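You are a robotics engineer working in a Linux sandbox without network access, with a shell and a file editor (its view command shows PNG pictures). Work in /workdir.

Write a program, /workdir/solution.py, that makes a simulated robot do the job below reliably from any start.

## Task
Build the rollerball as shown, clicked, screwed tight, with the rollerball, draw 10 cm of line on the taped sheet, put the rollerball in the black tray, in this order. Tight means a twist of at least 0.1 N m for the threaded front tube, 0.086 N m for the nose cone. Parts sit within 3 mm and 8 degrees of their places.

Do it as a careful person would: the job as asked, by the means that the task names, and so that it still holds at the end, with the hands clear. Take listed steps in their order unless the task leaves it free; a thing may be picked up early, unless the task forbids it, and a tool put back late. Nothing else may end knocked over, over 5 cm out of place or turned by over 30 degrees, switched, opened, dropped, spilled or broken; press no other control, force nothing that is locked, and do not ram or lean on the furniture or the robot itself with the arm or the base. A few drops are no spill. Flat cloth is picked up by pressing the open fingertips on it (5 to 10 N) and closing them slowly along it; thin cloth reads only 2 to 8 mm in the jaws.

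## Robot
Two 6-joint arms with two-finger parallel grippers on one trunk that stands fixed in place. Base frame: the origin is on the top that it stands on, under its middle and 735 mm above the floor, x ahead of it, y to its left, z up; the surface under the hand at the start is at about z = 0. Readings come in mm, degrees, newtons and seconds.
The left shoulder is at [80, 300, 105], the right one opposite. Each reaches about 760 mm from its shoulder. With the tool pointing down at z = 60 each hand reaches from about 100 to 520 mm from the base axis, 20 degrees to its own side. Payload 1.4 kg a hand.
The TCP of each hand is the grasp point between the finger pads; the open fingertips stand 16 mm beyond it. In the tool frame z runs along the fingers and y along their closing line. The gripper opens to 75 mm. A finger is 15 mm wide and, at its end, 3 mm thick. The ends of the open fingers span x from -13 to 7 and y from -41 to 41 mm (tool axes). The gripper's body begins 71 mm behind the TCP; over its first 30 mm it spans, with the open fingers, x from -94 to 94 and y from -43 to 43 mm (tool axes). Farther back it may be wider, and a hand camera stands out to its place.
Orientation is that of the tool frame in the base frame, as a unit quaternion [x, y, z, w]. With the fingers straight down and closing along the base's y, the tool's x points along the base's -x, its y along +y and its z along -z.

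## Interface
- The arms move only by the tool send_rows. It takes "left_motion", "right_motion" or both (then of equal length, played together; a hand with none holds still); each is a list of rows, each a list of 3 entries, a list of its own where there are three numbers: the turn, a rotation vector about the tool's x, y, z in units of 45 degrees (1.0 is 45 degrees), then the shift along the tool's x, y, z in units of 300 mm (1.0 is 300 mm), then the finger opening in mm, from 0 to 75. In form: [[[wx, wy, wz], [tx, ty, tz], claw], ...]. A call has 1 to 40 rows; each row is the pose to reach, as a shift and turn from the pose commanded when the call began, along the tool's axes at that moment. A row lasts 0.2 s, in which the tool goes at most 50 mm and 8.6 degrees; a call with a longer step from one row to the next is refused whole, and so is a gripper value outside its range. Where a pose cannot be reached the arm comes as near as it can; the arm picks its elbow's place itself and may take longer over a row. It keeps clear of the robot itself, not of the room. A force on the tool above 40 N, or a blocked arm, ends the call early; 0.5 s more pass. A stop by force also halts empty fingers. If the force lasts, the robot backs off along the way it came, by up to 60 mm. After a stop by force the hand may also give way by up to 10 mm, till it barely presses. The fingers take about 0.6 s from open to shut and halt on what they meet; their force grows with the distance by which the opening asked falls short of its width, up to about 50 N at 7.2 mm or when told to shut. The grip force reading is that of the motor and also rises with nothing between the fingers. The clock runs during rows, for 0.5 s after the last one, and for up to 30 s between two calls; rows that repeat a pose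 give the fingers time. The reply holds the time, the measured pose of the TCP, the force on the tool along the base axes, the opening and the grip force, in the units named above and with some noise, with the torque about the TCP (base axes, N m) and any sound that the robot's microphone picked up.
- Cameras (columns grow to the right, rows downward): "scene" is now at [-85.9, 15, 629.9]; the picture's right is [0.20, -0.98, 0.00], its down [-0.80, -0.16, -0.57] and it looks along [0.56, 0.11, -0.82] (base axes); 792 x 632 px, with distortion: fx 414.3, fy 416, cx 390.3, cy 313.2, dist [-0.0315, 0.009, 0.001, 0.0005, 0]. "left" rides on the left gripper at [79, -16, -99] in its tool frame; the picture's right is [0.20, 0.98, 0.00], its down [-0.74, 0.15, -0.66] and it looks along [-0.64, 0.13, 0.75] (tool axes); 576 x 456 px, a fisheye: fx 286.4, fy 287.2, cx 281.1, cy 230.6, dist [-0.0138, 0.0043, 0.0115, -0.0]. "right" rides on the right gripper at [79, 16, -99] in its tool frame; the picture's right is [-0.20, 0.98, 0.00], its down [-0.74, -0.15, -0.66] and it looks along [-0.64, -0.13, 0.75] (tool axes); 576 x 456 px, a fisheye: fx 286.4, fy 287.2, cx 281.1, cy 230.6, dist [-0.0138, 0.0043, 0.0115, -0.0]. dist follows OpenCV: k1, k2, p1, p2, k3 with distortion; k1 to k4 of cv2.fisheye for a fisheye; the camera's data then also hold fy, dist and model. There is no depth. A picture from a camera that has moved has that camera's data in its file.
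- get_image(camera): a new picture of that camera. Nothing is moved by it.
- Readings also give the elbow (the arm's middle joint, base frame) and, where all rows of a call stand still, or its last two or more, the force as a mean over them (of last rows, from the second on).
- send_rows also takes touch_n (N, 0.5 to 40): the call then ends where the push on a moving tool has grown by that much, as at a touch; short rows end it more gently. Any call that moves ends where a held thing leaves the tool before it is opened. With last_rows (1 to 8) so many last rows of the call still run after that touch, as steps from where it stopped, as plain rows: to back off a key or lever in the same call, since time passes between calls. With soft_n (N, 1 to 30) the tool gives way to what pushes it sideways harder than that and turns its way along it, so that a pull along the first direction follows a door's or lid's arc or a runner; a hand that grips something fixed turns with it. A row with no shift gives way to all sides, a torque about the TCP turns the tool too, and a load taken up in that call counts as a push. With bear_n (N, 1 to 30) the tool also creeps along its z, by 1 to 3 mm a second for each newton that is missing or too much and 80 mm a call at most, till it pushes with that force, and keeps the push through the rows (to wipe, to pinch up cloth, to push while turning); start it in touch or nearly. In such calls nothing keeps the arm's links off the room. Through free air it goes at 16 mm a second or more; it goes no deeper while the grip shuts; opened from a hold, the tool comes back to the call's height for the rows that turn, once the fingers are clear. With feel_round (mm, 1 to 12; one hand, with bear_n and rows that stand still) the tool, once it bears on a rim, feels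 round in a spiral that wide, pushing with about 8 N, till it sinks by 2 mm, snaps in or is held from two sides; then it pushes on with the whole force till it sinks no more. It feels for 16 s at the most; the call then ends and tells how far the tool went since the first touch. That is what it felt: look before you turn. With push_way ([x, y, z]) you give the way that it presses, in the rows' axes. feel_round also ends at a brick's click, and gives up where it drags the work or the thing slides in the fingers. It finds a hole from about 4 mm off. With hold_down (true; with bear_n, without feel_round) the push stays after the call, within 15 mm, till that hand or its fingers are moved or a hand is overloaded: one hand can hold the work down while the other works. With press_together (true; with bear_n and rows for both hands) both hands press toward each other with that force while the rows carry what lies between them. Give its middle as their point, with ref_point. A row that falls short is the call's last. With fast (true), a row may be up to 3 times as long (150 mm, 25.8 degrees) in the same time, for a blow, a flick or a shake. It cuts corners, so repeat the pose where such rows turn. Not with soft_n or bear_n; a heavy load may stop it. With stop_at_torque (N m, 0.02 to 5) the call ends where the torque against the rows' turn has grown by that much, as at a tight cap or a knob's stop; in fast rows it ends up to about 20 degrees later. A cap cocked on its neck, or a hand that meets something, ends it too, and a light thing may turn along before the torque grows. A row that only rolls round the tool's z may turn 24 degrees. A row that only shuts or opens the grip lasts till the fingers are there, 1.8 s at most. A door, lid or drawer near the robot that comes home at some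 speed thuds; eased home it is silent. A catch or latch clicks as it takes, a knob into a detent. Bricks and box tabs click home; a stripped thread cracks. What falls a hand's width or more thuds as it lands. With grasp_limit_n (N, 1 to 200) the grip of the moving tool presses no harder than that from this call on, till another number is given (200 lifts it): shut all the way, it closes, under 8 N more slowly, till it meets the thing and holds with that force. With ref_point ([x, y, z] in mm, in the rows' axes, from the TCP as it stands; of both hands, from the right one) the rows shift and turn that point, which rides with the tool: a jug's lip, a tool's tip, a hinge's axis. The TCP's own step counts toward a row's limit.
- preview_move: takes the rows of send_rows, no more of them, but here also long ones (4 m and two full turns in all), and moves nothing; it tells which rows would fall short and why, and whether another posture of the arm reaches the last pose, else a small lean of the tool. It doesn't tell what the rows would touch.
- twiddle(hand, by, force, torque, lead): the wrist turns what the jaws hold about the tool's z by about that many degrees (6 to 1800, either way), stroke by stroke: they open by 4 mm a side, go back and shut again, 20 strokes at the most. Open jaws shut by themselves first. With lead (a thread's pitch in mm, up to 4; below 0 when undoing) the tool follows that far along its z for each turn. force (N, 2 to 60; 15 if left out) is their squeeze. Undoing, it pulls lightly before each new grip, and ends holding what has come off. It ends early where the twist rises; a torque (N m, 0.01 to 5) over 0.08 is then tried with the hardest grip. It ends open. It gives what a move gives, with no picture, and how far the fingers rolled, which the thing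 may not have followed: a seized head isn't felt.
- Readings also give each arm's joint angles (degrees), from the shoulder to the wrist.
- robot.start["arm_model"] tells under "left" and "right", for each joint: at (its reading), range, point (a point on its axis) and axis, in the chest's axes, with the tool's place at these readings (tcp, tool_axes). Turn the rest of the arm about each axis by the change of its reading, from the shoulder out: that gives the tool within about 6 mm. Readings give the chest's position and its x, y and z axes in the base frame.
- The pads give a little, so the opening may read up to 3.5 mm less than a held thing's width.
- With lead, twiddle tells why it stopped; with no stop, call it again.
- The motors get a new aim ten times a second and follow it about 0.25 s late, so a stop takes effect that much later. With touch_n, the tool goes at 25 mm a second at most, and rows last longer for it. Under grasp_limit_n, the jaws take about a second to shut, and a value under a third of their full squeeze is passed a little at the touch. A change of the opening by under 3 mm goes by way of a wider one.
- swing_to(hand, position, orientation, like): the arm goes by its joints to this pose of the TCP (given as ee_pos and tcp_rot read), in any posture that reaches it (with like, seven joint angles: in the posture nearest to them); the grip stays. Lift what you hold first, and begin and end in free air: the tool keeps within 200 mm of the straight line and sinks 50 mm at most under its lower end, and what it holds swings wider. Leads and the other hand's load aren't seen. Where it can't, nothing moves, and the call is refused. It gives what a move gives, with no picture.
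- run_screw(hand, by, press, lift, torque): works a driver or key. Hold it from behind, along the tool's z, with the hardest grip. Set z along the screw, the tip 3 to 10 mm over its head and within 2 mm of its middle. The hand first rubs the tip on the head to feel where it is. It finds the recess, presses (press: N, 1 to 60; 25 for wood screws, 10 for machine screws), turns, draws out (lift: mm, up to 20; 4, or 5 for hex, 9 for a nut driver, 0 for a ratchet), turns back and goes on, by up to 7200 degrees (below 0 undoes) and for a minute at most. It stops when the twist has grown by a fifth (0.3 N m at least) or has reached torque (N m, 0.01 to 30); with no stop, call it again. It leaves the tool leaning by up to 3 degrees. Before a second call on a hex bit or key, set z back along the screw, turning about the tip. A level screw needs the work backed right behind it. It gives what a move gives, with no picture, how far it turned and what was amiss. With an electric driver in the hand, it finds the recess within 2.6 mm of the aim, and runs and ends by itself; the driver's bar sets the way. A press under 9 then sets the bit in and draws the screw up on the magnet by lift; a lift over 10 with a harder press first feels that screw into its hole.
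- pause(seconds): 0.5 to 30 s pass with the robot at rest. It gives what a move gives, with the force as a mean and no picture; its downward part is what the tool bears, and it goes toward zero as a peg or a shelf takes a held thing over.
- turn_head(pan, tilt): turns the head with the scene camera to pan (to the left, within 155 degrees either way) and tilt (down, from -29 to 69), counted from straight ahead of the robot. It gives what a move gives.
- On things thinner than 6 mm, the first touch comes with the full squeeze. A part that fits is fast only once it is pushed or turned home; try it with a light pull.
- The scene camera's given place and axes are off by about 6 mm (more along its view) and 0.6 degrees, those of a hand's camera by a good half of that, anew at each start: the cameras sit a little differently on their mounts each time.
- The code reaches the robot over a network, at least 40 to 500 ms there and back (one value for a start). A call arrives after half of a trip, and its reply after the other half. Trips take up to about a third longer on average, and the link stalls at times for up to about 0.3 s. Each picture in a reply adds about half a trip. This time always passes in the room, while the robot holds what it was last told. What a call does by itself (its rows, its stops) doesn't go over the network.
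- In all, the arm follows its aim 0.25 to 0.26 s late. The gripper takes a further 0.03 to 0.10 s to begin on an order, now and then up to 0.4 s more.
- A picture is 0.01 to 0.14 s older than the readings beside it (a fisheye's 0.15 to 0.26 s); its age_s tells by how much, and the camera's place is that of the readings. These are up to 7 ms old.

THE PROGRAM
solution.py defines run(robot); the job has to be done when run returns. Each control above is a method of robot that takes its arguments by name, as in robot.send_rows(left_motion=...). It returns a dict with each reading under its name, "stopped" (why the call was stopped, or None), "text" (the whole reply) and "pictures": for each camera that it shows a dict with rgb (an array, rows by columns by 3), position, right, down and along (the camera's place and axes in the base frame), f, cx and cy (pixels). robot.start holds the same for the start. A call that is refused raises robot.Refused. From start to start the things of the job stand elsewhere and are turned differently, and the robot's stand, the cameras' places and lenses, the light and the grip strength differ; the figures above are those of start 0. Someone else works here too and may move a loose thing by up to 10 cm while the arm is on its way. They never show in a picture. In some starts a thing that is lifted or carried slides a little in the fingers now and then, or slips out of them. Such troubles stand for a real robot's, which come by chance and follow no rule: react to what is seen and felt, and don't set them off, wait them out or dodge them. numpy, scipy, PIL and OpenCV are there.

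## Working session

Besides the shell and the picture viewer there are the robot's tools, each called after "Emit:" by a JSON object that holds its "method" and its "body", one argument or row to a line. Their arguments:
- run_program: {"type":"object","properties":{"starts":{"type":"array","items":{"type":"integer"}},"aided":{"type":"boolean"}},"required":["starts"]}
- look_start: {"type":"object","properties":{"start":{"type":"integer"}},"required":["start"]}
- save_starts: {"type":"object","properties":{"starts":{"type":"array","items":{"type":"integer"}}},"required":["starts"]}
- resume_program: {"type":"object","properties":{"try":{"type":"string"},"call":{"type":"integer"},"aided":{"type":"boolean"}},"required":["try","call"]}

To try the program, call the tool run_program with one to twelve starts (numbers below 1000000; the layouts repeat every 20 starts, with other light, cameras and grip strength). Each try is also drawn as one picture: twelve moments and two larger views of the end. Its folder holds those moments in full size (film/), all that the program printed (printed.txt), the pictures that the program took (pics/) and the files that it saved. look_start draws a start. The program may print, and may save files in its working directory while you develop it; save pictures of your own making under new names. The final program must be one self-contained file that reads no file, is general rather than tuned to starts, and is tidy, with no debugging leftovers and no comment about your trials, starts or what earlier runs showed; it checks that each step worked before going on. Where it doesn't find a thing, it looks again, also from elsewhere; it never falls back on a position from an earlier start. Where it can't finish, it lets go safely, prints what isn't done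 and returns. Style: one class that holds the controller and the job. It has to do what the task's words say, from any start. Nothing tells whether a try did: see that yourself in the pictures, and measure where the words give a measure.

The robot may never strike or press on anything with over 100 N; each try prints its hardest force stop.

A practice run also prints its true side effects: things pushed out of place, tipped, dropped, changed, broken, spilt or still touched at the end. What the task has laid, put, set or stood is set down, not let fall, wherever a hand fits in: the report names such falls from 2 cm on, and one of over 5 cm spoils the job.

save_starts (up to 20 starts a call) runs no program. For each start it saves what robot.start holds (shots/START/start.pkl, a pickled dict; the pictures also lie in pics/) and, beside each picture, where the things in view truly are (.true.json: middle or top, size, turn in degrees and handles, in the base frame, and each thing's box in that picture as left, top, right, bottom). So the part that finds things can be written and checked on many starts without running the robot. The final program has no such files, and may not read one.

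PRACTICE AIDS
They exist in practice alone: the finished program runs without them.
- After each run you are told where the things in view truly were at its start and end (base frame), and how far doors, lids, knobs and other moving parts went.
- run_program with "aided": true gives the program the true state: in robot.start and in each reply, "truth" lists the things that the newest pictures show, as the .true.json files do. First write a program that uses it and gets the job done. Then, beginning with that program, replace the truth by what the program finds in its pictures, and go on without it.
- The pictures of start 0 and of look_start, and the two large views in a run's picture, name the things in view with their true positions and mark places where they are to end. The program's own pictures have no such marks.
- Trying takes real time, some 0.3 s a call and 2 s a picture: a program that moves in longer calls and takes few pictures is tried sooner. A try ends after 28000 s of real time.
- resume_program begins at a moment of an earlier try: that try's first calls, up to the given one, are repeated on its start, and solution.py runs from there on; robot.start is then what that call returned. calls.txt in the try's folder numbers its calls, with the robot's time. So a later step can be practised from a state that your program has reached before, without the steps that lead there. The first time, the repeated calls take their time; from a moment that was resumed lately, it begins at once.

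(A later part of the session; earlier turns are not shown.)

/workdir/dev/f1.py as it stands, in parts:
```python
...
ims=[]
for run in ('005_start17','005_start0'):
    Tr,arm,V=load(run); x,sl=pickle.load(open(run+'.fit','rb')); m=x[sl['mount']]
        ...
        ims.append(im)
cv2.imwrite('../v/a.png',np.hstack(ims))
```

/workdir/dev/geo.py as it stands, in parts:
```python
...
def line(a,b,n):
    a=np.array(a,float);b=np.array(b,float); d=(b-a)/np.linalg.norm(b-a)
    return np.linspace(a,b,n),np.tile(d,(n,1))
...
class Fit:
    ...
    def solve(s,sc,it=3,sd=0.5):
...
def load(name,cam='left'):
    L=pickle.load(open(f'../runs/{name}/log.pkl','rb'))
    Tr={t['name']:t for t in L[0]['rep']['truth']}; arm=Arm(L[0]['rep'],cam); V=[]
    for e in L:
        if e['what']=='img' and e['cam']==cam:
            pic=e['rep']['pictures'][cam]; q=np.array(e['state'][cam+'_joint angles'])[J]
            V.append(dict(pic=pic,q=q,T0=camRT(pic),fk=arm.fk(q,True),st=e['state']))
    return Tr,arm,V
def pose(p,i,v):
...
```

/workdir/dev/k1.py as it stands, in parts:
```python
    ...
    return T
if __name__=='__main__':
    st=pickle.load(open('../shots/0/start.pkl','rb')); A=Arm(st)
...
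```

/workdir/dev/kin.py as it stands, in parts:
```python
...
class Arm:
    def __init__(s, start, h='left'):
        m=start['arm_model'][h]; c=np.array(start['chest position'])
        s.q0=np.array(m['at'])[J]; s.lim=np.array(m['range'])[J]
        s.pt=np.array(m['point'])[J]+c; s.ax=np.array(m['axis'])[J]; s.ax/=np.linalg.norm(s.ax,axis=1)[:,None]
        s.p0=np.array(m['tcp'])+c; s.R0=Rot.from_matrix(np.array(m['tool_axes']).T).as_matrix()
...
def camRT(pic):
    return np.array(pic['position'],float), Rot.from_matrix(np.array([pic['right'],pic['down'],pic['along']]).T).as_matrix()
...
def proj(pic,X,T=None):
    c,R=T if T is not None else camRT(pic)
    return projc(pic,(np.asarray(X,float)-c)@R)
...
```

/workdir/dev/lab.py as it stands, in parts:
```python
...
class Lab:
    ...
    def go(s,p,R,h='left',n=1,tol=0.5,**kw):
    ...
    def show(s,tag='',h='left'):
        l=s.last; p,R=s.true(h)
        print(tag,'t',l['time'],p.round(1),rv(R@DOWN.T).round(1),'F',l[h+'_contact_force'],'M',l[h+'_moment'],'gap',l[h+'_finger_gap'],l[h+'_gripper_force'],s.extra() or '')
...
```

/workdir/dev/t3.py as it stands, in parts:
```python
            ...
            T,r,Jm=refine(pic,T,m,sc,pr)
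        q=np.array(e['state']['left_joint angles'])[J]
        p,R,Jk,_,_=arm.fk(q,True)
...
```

View /workdir/v/a.png

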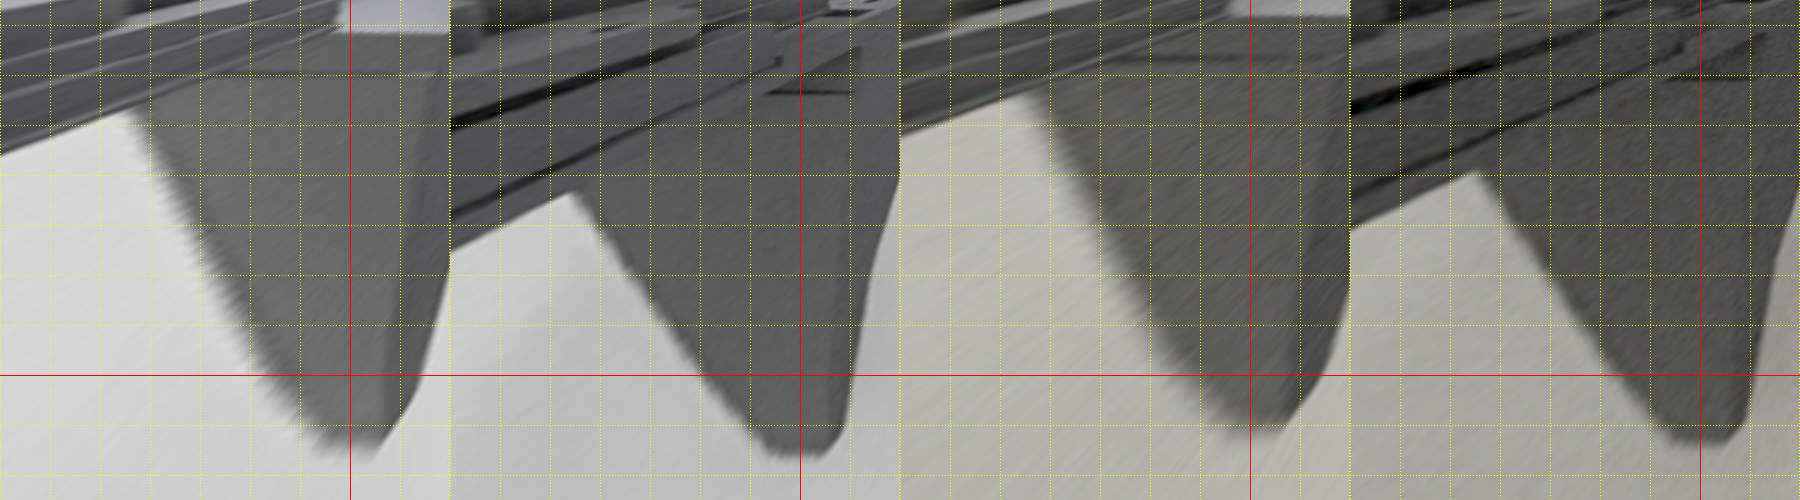

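```bash
cd /workdir/dev; cat > f2.py <<'EOF'
from geo import *
import glob
Tr,arm,_=load('005_start17'); x,sl=pickle.load(open('005_start17.fit','rb')); p={k:x[v] for k,v in sl.items() if k!='free'}
def views(run):
    V=[]
    for e in pickle.load(open(glob.glob(f'../runs/{run}*')[0]+'/log.pkl','rb')):
        if e['what']=='img':
            if e['cam']!='left': V.append(None); continue
            pic=e['rep']['pictures']['left']; q=np.array(e['state']['left_joint angles'])[J]
            V.append(dict(pic=pic,q=q,T0=camRT(pic),fk=arm.fk(q,True),st=e['state']))
    return V
def plane(v,c,w,z0,z1,k=10):
    T=pose(p,0,v); c=np.array(c,float); d=c-T[0]; d[2]=0; d/=np.linalg.norm(d); s=np.cross(d,Z)
    a,b=np.meshgrid(np.arange(-w,w,1/k),np.arange(z1,z0,-1/k)); uv=proj(v['pic'],c+a[...,None]*s+b[...,None]*Z,T).astype(np.float32)
    im=cv2.remap(v['pic']['rgb'][...,::-1],uv[...,0],uv[...,1],cv2.INTER_LANCZOS4); im=(255*(im/255.)**0.65).astype(np.uint8)
    for z in range(-10,200,10):
        r=int((z1-z)*k)
        if 0<=r<len(im): im[r,::6]=(0,255,255); cv2.putText(im,str(z),(0,r),0,.4,(0,255,255))
    for u in (-10,-5,0,5,10): im[::6,int((u+w)*k)]=(0,255,255)
    return im
if __name__=='__main__':
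    A=views('010'); C=views('012'); D=views('008'); E=views('007'); F=views('011')
    ims=[plane(A[1],[345.3,353.3,26],15,-14,60),plane(A[1],[347,309,26],15,-14,60),plane(C[11],[295,307.5,26],15,-14,60),plane(D[2],[296.5,263.3,26],15,-14,60),plane(A[1],[293.5,351.5,26],15,-14,60),plane(E[2],[344,398.5,34],15,-14,60)]
    G=views('009')
    im2=[plane(G[0],[270,160,0],15,90,170),plane(G[0],[270,160,0],15,30,110),plane(A[11],[270,160,0],15,70,150),plane(C[4],[270,160,0],15,90,170),plane(views('017')[5],[270,160,0],15,90,170),plane(G[3],[292,395,26],15,-20,60)]
    cv2.imwrite('../v/a.png',np.vstack([np.hstack(ims),np.hstack(im2)]))
EOF
python3 f2.py
```

```text
(no output)
```

View /workdir/v/a.png

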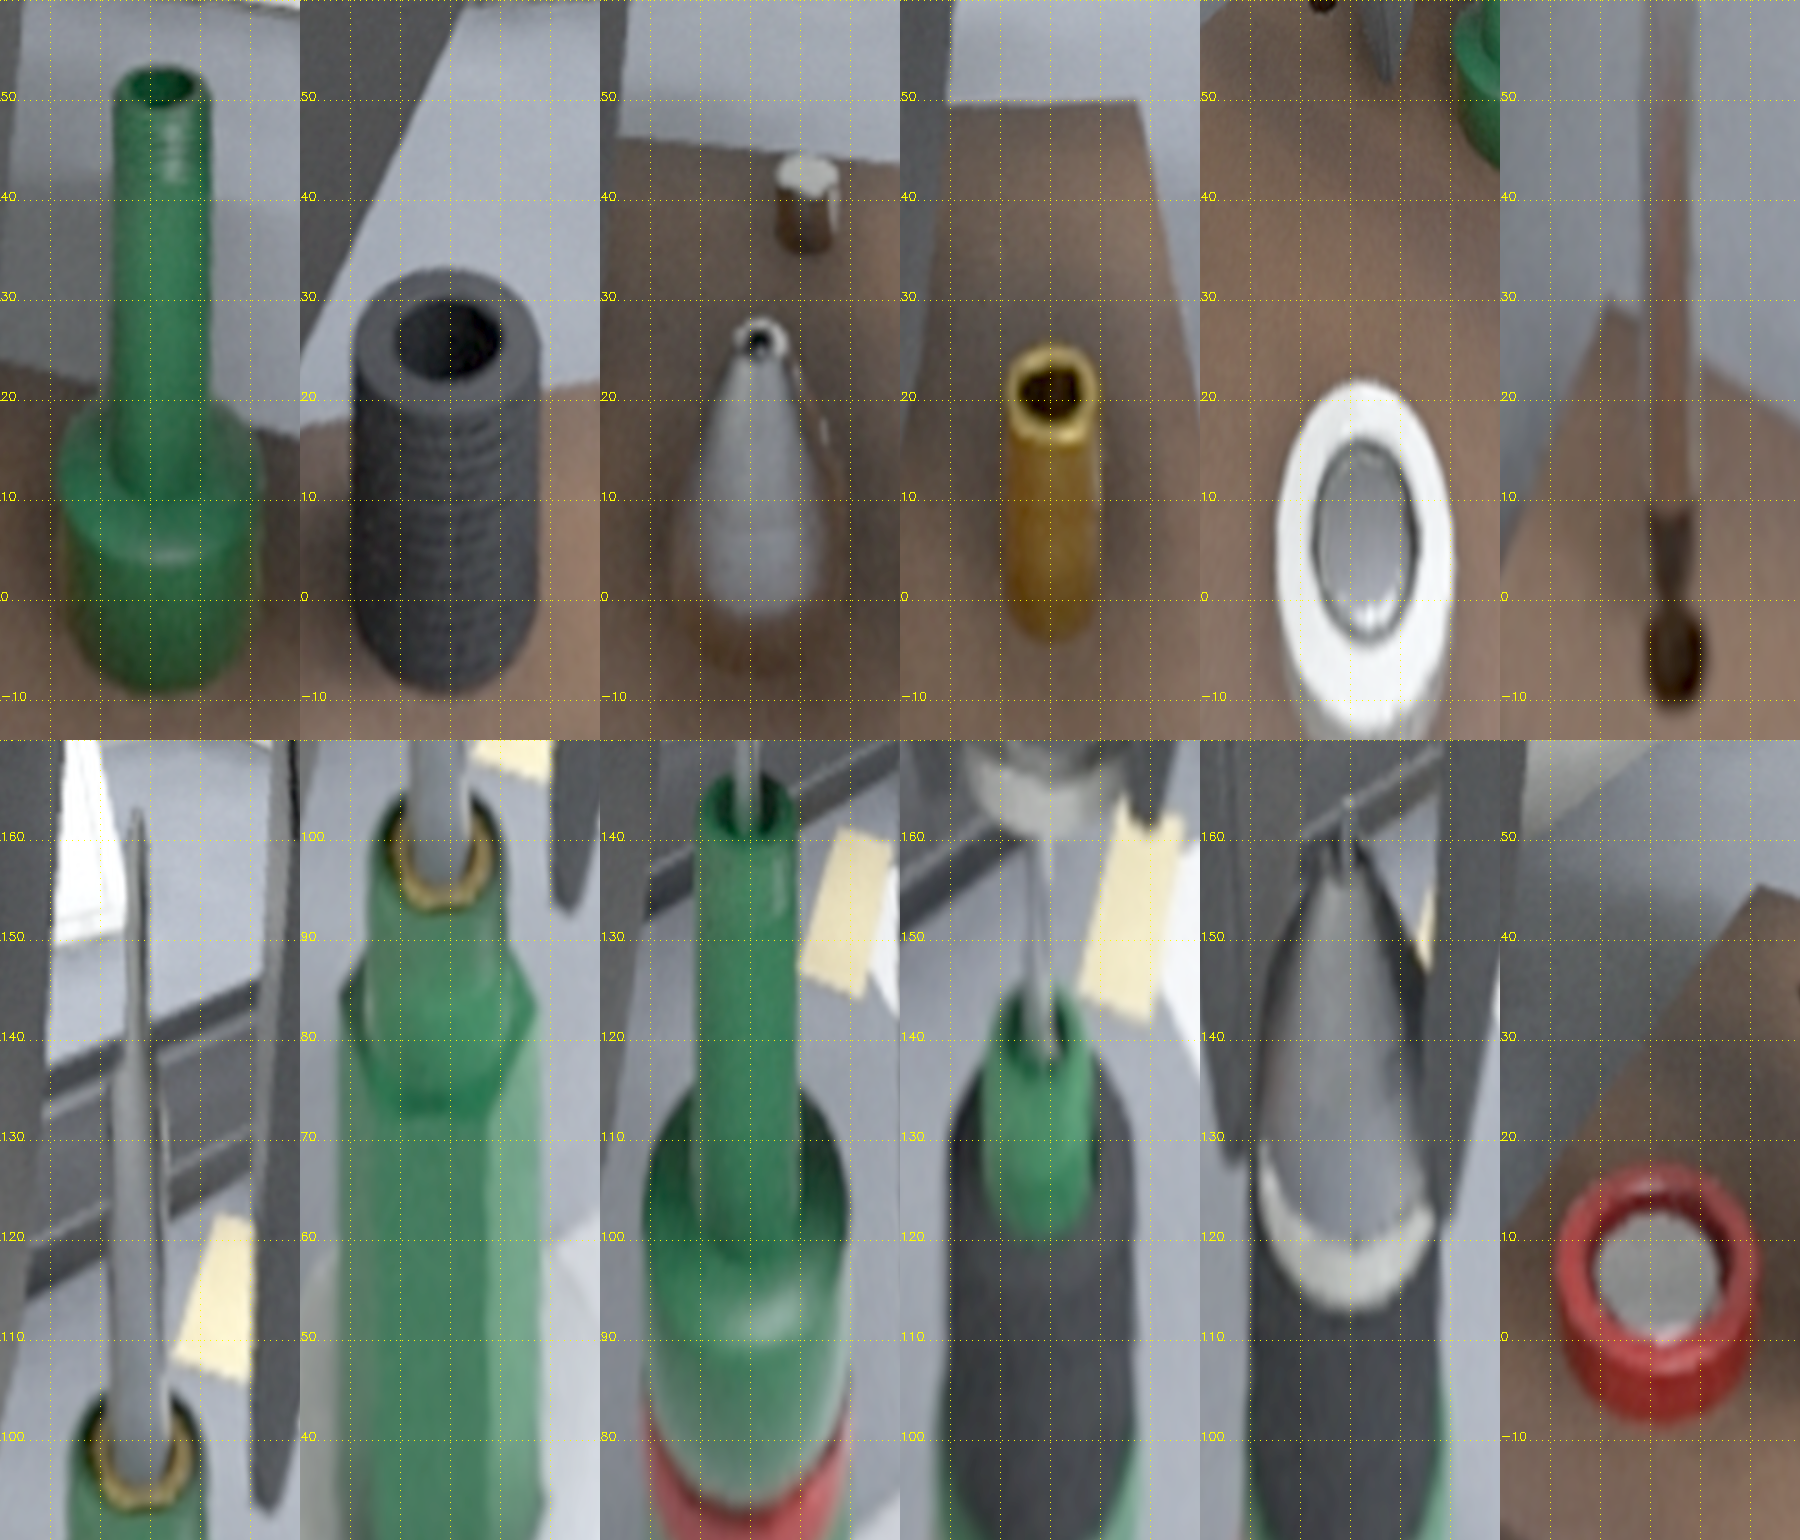

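```bash
mkdir -p /workdir/dev/src; cd /workdir/dev/src; cat > 00_head.py <<'EOF'
"""Build the rollerball, draw a line with it and lay it in the tray, all with the left hand.

Lengths are in mm, angles in degrees, poses are 4 x 4 matrices. Things are found by fitting the
edges of simple solids to the pictures. The same fit calibrates the arm and its camera.
"""
from types import SimpleNamespace as Record

import cv2
import numpy as np
from scipy.ndimage import map_coordinates
from scipy.spatial.transform import Rotation

UP = np.array([0.0, 0.0, 1.0])
JOINTS = [0, 1, 3, 4, 5, 6]  # the readings that belong to real joints


EOF
cat > 10_geom.py <<'EOF'
# ---------------------------------------------------------------- poses and the arm

def turn(x=0.0, y=0.0, z=0.0):
    """The rotation matrix of a rotation vector."""
    return cv2.Rodrigues(np.radians([x, y, z]))[0]


def angles(rotation):
    """The rotation vector of a rotation matrix or a pose."""
    return Rotation.from_matrix(rotation[:3, :3]).as_rotvec(degrees=True)


def pose(place=(0, 0, 0), rotation=None):
    result = np.eye(4)
    result[:3, 3] = place
    if rotation is not None:
        result[:3, :3] = rotation
    return result


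def nudge(change):
    """The pose of three shifts and a rotation vector."""
    return pose(change[:3], turn(*change[3:]))


def inverse(frame):
    return pose(-frame[:3, :3].T @ frame[:3, 3], frame[:3, :3].T)


def carry(frame, points):
    return np.asarray(points, float) @ frame[:3, :3].T + frame[:3, 3]


def shifted(frame, shift):
    return pose(shift) @ frame


def turned(frame, rotation, point):
    """A pose after a rotation about a point."""
    return pose(point - rotation @ point, rotation) @ frame


def length(vectors):
    return np.linalg.norm(vectors, axis=-1)


def unit(vectors):
    return vectors / np.maximum(length(vectors)[..., None], 1e-9)


def between(a, b):
    """The shortest rotation vector that takes direction a to direction b."""
    axis = np.cross(a, b)
    return unit(axis) * np.degrees(np.arctan2(length(axis), a @ b))


def heading(vector):
    return np.degrees(np.arctan2(vector[1], vector[0]))


def pointing(yaw, tilt):
    """The tool pointing down, tilted towards the heading yaw, with the closing line level."""
    return turn(z=yaw) @ turn(y=-tilt) @ np.diag([-1.0, 1.0, -1.0])


def arm_of(start):
    model, chest = start['arm_model']['left'], np.array(start['chest position'])
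    tool = Rotation.from_matrix(np.array(model['tool_axes']).T).as_matrix()
    return Record(zero=np.array(model['at'])[JOINTS], limits=np.array(model['range'])[JOINTS],
                  points=np.array(model['point'])[JOINTS] + chest,
                  axes=unit(np.array(model['axis'])[JOINTS]), tool=pose(model['tcp'] + chest, tool))


def forward(arm, joints):
    """The tool's pose at these joint angles, and each joint's axis and a point on it."""
    frame, axes, points = np.eye(4), [], []
    for axis, point, angle in zip(arm.axes, arm.points, joints - arm.zero):
        axes.append(frame[:3, :3] @ axis)
        points.append(carry(frame, point))
        rotation = turn(*axis * angle)
        frame = frame @ pose(point - rotation @ point, rotation)
    return frame @ arm.tool, np.array(axes), np.array(points)


def joints_for(arm, goal, joints, margin=0.0):
    """The joint angles nearest to a goal pose from a first guess, and what is left to go."""
    for _ in range(60):
        tool, axes, points = forward(arm, joints)
        left = np.r_[goal[:3, 3] - tool[:3, 3], 150 * np.radians(angles(goal @ inverse(tool)))]
        if length(left) < 0.005:
            break
        slope = np.vstack([np.cross(axes, tool[:3, 3] - points).T, 150 * axes.T])
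        step = np.degrees(np.linalg.solve(slope.T @ slope + 4 * np.eye(6), slope.T @ left))
        step *= min(1.0, 25 / np.abs(step).max())
        joints = np.clip(joints + step, arm.limits[:, 0] + margin, arm.limits[:, 1] - margin)
    return joints, length(left)


def reading_error(arm, joints, offsets, sag):
    """What takes the tool's pose as read to its true pose: joint offsets and sag under its weight."""
    tool, axes, points = forward(arm, joints)
    weight = tool[:3, 3] - 110 * tool[:3, 2]
    lever = (np.cross(weight - points[1:4], -UP) * axes[1:4]).sum(1) / 100
    return forward(arm, joints + offsets + np.r_[0, sag * lever, 0, 0])[0] @ inverse(tool)


EOF
cat > 20_solids.py <<'EOF'
# ---------------------------------------------------------------- solids
# A solid has edges(eye): points on its edges as seen from there, with their directions;
# holds(points, margin): which points lie inside it; and a bounding sphere (middle, reach).

def segment(a, b, step=1.5):
    a, b = np.asarray(a, float), np.asarray(b, float)
    count = max(1, int(length(b - a) / step))
    along = (np.arange(count)[:, None] + 0.5) / count
    return np.hstack([a + along * (b - a), np.tile(unit(b - a), (count, 1))])


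def circle(z, radius, step=1.5):
    angle = np.linspace(0, 2 * np.pi, max(10, int(2 * np.pi * radius / step)), endpoint=False)
    cos, sin = np.cos(angle), np.sin(angle)
    return np.stack([radius * cos, radius * sin, z + 0 * cos, -sin, cos, 0 * cos], 1)


def lathe(outside, bore=0.0, rims=None, step=1.5):
    """A turned part. outside: (height, radius) from the bottom up; rims: the circles that show."""
    heights, radii = np.array(outside, float).T
    if rims is None:
        rims = list(outside) + ([(heights[-1], bore)] if bore else [])

    def edges(eye):
        found = [circle(z, radius, step) for z, radius in rims]
        for (z0, r0), (z1, r1) in zip(outside, outside[1:]):
            if z1 - z0 < 2:
                continue
            cosine = (r0 + (r1 - r0) * (eye[2] - z0) / (z1 - z0)) / max(length(eye[:2]), 1e-6)
            for side in (-1, 1) if abs(cosine) < 1 else ():
                angle = np.arctan2(eye[1], eye[0]) + side * np.arccos(cosine)
                out = np.array([np.cos(angle), np.sin(angle), 0])
                found.append(segment(r0 * out + z0 * UP, r1 * out + z1 * UP, step))
        return np.vstack(found)

    def holds(points, margin):
        z, radius = points[..., 2], np.hypot(points[..., 0], points[..., 1])
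        return ((z > heights[0] - margin) & (z < heights[-1] + margin)
                & (radius < np.interp(z, heights, radii) + margin) & (radius > (bore - margin if bore else -1)))

    return Record(edges=edges, holds=holds, middle=UP * (heights[0] + heights[-1]) / 2,
                  reach=np.hypot(np.ptp(heights) / 2, radii.max()))


def prism(corners, low, high, step=1.5, inset=0.0, upright=False):
    """An upright prism over a convex, anticlockwise outline. Its top edges show, less an inset."""
    corners = np.c_[corners, np.zeros(len(corners))]
    sides = unit(np.roll(corners, -1, 0) - corners)
    normals = np.cross(sides, UP)
    found = [segment(a + inset * side + high * UP, b - inset * side + high * UP, step)
             for a, b, side in zip(corners, np.roll(corners, -1, 0), sides)]
    if upright:
        found += [segment(a + low * UP, a + high * UP, step) for a in corners]

    def holds(points, margin):
        return ((points[..., 2] > low - margin) & (points[..., 2] < high + margin)
                & (points @ normals.T < (corners * normals).sum(1) + margin).all(-1))

    middle = corners.mean(0)
    return Record(edges=lambda eye: np.vstack(found), holds=holds, middle=middle + UP * (low + high) / 2,
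                  reach=np.hypot((high - low) / 2, length(corners - middle).max()))


def rectangle(size):
    return np.array([(1, 1), (-1, 1), (-1, -1), (1, -1)]) * np.array(size) / 2


def joined(*pieces):
    """One solid of several, each given with its shift."""
    pieces = [(solid, np.array(shift, float)) for solid, shift in pieces]
    middles = np.array([solid.middle + shift for solid, shift in pieces])
    middle = (middles.min(0) + middles.max(0)) / 2
    return Record(
        edges=lambda eye: np.vstack([solid.edges(eye - shift) + np.r_[shift, 0, 0, 0] for solid, shift in pieces]),
        holds=lambda points, margin: np.any([solid.holds(points - shift, margin) for solid, shift in pieces], 0),
        middle=middle, reach=max(length(m - middle) + solid.reach for m, (solid, _) in zip(middles, pieces)))


EOF
cat > 30_vision.py <<'EOF'
# ---------------------------------------------------------------- pictures

def to_pixels(lens, points):
    """Where points in the camera's frame show in its picture."""
    k, x, y, z = lens['dist'], points[..., 0], points[..., 1], points[..., 2]
    if lens['model'] == 'fisheye':
        off = np.maximum(np.hypot(x, y), 1e-9)
        angle = np.arctan2(off, z)
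        a2 = angle * angle
        scale = angle * (1 + a2 * (k[0] + a2 * (k[1] + a2 * (k[2] + a2 * k[3])))) / off
        u, v = x * scale, y * scale
    else:
        a, b = x / np.maximum(z, 1), y / np.maximum(z, 1)
        r2 = np.minimum(a * a + b * b, 3)
        scale = 1 + r2 * (k[0] + r2 * (k[1] + r2 * k[4]))
        u = a * scale + 2 * k[2] * a * b + k[3] * (r2 + 2 * a * a)
        v = b * scale + 2 * k[3] * a * b + k[2] * (r2 + 2 * b * b)
    return np.stack([lens['f'] * u + lens['cx'], lens['fy'] * v + lens['cy']], -1)


def to_rays(lens, pixels):
    """The directions of a fisheye's pixels in the camera's frame."""
    k = lens['dist']
    flat = (np.asarray(pixels, float) - [lens['cx'], lens['cy']]) / [lens['f'], lens['fy']]
    angle = off = length(flat)
    for _ in range(6):
        a2 = angle * angle
        angle = off / (1 + a2 * (k[0] + a2 * (k[1] + a2 * (k[2] + a2 * k[3]))))
    return np.concatenate([unit(flat) * np.sin(angle)[..., None], np.cos(angle)[..., None]], -1)


def camera_of(picture):
    axes = np.array([picture['right'], picture['down'], picture['along']]).T
    return pose(picture['position'], Rotation.from_matrix(axes).as_matrix())


def sample(image, pixels):
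    """An image's values between its pixels."""
    where = [pixels[..., 1], pixels[..., 0]]
    if image.ndim == 2:
        return map_coordinates(image, where, order=1, mode='nearest')
    return np.stack([map_coordinates(plane, where, order=1, mode='nearest') for plane in np.moveaxis(image, 2, 0)], -1)


def in_picture(image, pixels, border=3):
    return ((pixels > border) & (pixels < np.array(image.shape[1::-1]) - 1 - border)).all(-1)


def edge_maps(image):
    """For eight directions, how clearly each pixel lies on an edge across that direction (0 to 1)."""
    smooth = cv2.GaussianBlur(255 * (image / 255) ** 0.7, (0, 0), 0.7)
    dx, dy = cv2.Sobel(smooth, -1, 1, 0, scale=0.125), cv2.Sobel(smooth, -1, 0, 1, scale=0.125)
    slopes = np.array([length(dx * np.cos(a) + dy * np.sin(a)) for a in np.arange(8) * np.pi / 8])
    clear = np.maximum(slopes - np.roll(slopes, 4, 0), 0)
    return (clear / (clear + 9)).astype(np.float32)


def hidden(points, solid, frame, margin):
    """Which points in the camera's frame lie behind a solid."""
    rays, distance = unit(points), length(points)
    middle = carry(frame, solid.middle)
    near = length(np.cross(rays, middle)) < solid.reach + margin + 1
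    depths = (rays[near] @ middle)[:, None] + np.arange(-solid.reach, solid.reach, 1.0)
    inside = solid.holds(carry(inverse(frame), rays[near, None] * depths[..., None]), margin)
    result = np.zeros(len(points), bool)
    result[near] = (inside & (depths < distance[near, None] - 0.7) & (depths > 20)).any(1)
    return result


def outline(shot, solid, frame, blockers=()):
    """The edge points of a solid that show in a shot, with their pixels and normals there.

    frame takes the solid to the camera's frame; blockers are (solid, frame, margin) likewise.
    """
    edges = solid.edges(inverse(frame)[:3, 3])
    edges = edges[in_picture(shot.image, to_pixels(shot.lens, carry(frame, edges[:, :3])))]
    for blocker in ((solid, frame, -0.25), *blockers):
        edges = edges[~hidden(carry(frame, edges[:, :3]), *blocker)]
    pixels = to_pixels(shot.lens, carry(frame, edges[:, :3]))
    along = unit(to_pixels(shot.lens, carry(frame, edges[:, :3] + 0.1 * edges[:, 3:])) - pixels)
    return Record(points=edges[:, :3], pixels=pixels, normals=along[:, ::-1] * [1, -1])


def match_scores(shot, line, radius):
    """How well an outline fits the shot's edges at each whole shift of up to radius pixels."""
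    if shot.maps is None:
        shot.maps = np.pad(edge_maps(shot.image), ((0, 0), (80, 80), (80, 80)))
    bins = np.round(np.arctan2(line.normals[:, 1], line.normals[:, 0]) * 8 / np.pi).astype(int) % 8
    total = np.zeros((2 * radius + 1, 2 * radius + 1), np.float32)
    for k, (u, v) in zip(bins, np.round(line.pixels).astype(int) + 80):
        total += shot.maps[k, v - radius:v + radius + 1, u - radius:u + radius + 1]
    return total / max(len(bins), 1)


def match(shot, line, radius):
    """The best shift of an outline, with a slight preference for small ones, and its score."""
    scores = match_scores(shot, line, radius)
    steps = np.arange(-radius, radius + 1)
    weighted = scores * (1 - 0.12 * (steps[:, None] ** 2 + steps ** 2) / radius ** 2)
    v, u = np.unravel_index(weighted.argmax(), scores.shape)
    return np.array([u - radius, v - radius]), float(scores[v, u])


def trace(image, line, reach, shift=(0, 0), least=10):
    """The edge points found across an outline, within reach pixels of it."""
    steps = np.arange(-reach - 1.5, reach + 1.51, 0.5)
    start = line.pixels + shift
    across = start[:, None] + line.normals[:, None] * steps[:, None]
    along = (line.normals[:, ::-1] * [1, -1])[:, None]
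    values = sum(sample(image, across + k * along) for k in (-1, 0, 1)) / 3
    slope = length(values[:, 4:] - values[:, :-4])
    steps, rows = steps[2:-2], np.arange(len(start))
    peak = np.clip((slope * np.exp(-0.7 * (steps / reach) ** 2)).argmax(1), 1, len(steps) - 2)
    for _ in range(2):
        peak = np.clip(peak + np.argmax([slope[rows, peak + k] for k in (-1, 0, 1)], 0) - 1, 1, len(steps) - 2)
    before, top, after = (slope[rows, peak + k] for k in (-1, 0, 1))
    offset = steps[peak] + 0.25 * (before - after) / np.minimum(before - 2 * top + after, -1e-6)
    good = (top > least) & (top >= before) & (top >= after)
    return Record(points=line.points[good], normals=line.normals[good],
                  pixels=(start + line.normals * offset[:, None])[good])


def misfit(lens, found, frame):
    return ((to_pixels(lens, carry(frame, found.points)) - found.pixels) * found.normals).sum(1)


def adjust(values, priors, views, tolerance, rounds=3):
    """Change named values so that the solids' edges come to lie on the edges found.

    priors maps the names to be changed to (mean, spread). Each view has a lens, the names it
    depends on, frames(values) with the solids' poses in its camera, and found, their edges.
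    """
    spans, size = {}, 0
    for name, (mean, _) in priors.items():
        spans[name] = np.arange(size, size + len(mean))
        size += len(mean)
    means = np.concatenate([mean for mean, _ in priors.values()])
    weights = np.concatenate([np.broadcast_to(spread, len(mean)) for mean, spread in priors.values()]) ** -2.0

    def misfits(view, trial):
        frames = view.frames(trial)
        return np.concatenate([misfit(view.lens, found, frames[name]) for name, found in view.found.items()])

    for _ in range(rounds):
        now = np.concatenate([values[name] for name in priors])
        normal, pull = np.diag(weights), weights * (now - means)
        for view in views:
            names = [name for name in view.names if name in priors]
            left = misfits(view, values)
            slope = np.array([(misfits(view, {**values, name: values[name] + step}) - left) * 1000
                              for name in names for step in np.eye(len(values[name])) / 1000])
            trust = slope / (1 + (left / tolerance) ** 2) / max(tolerance, 0.7) ** 2
            which = np.concatenate([spans[name] for name in names])
            normal[np.ix_(which, which)] += trust @ slope.T
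            pull[which] += trust @ left
        now = now - np.linalg.solve(normal, pull)
        values.update({name: now[span] for name, span in spans.items()})


EOF
cd ..; cat > eng.py <<'EOF'
import glob,pickle,json,sys,os
for f in sorted(glob.glob('/workdir/dev/src/[0-3]*.py')): exec(compile(open(f).read(),f,'exec'))
np.set_printoptions(precision=2,suppress=True,linewidth=200)
def mkshot(pic,st):
    read=pose(st['left_ee_pos'],Rotation.from_quat(st['left_tcp_rot']).as_matrix())
    return Record(lens=pic,image=pic['rgb'].astype(np.float32),maps=None,read=read,joints=np.array(st['left_joint angles'])[JOINTS],gap=st['left_finger_gap'],mount=inverse(read)@camera_of(pic))
def oldshots(run):
    L=pickle.load(open(glob.glob(f'/workdir/runs/{run}*')[0]+'/log.pkl','rb'))
    return [mkshot(e['rep']['pictures']['left'],e['state']) for e in L if e['what']=='img' and e['cam']=='left'],L[0]['rep']
def startshot(n):
    st=pickle.load(open(f'/workdir/shots/{n}/start.pkl','rb')); return mkshot(st['pictures']['left'],st)
def draw(shot,sets,c=None,w=None,k=3,gam=0.7):
    im=(255*(shot.image[...,::-1]/255)**gam).astype(np.uint8); H,W=im.shape[:2]
    if c is None: x,y,w,h=0,0,W,H
    else:
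        w,h=(2*w,2*w) if np.isscalar(w) else w; x,y=np.clip(np.int32(c)-[w//2,h//2],0,[W-w,H-h])
    im=cv2.resize(im[y:y+h,x:x+w],None,fx=k,fy=k,interpolation=cv2.INTER_CUBIC)
    for P,col in sets:
        for u in P: cv2.circle(im,np.int32(((u-[x,y]+.5)*k-.5).round()),1 if k>2 else 0,col,-1)
    return np.ascontiguousarray(im[::-1,::-1])
def sheet(ims,n=None,path='/workdir/v/a.png'):
    n=n or max(1,1800//ims[0].shape[1]); ims=list(ims)
    while len(ims)%n and len(ims)>n: ims.append(ims[0]*0)
    cv2.imwrite(path,np.vstack([np.hstack(ims[i:i+n]) for i in range(0,len(ims),n)]))
EOF
cat > f3.py <<'EOF'
from eng import *
from scipy.optimize import least_squares
S17=oldshots('005_start17')[0][:5]; S0=oldshots('005_start0')[0][:5]
print([s.mount[:3,3] for s in S17+S0])
M=S17[0].mount; M=pose(M[:3,3]+[-0.83,2.57,-0.24],M[:3,:3])
for side,px in ((-1,[(198,175),(171,206),(85,279)]),(1,[(357,203),(380,240),(434,312)])):
    for u in px:
        d=M[:3,:3]@to_rays(S17[0].lens,np.array(u)); c=M[:3,3]; n=np.array([1,0,.15]); t=(8-c@n)/(d@n); P=c+t*d; print(side,P-[0,side*37.5,0])
sheet([draw(s,[],(281,270),(400,240),2) for s in (S17[0],S17[2],S0[0],S0[2])],2)
EOF
python3 f3.py
```

```text
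[array([ 78.27, -16.59, -99.21]), array([ 78.05, -16.34, -99.11]), array([ 78.33, -16.37, -99.34]), array([ 77.89, -17.06, -99.22]), array([ 77.92, -16.98, -99.27]), array([  78.71,  -15.44, -100.05]), array([  78.62,  -15.46, -100.17]), array([  78.58,  -15.54, -100.13]), array([  78.51,  -15.63, -100.06]), array([  78.5 ,  -15.5 , -100.04])]
-1 [ 5.84 -1.62 14.41]
-1 [ 10.58  -4.83 -17.21]
-1 [ 17.12 -17.24 -60.82]
1 [ 5.94  1.66 13.76]
1 [ 10.66   3.38 -17.71]
1 [ 16.43  11.26 -56.21]
```

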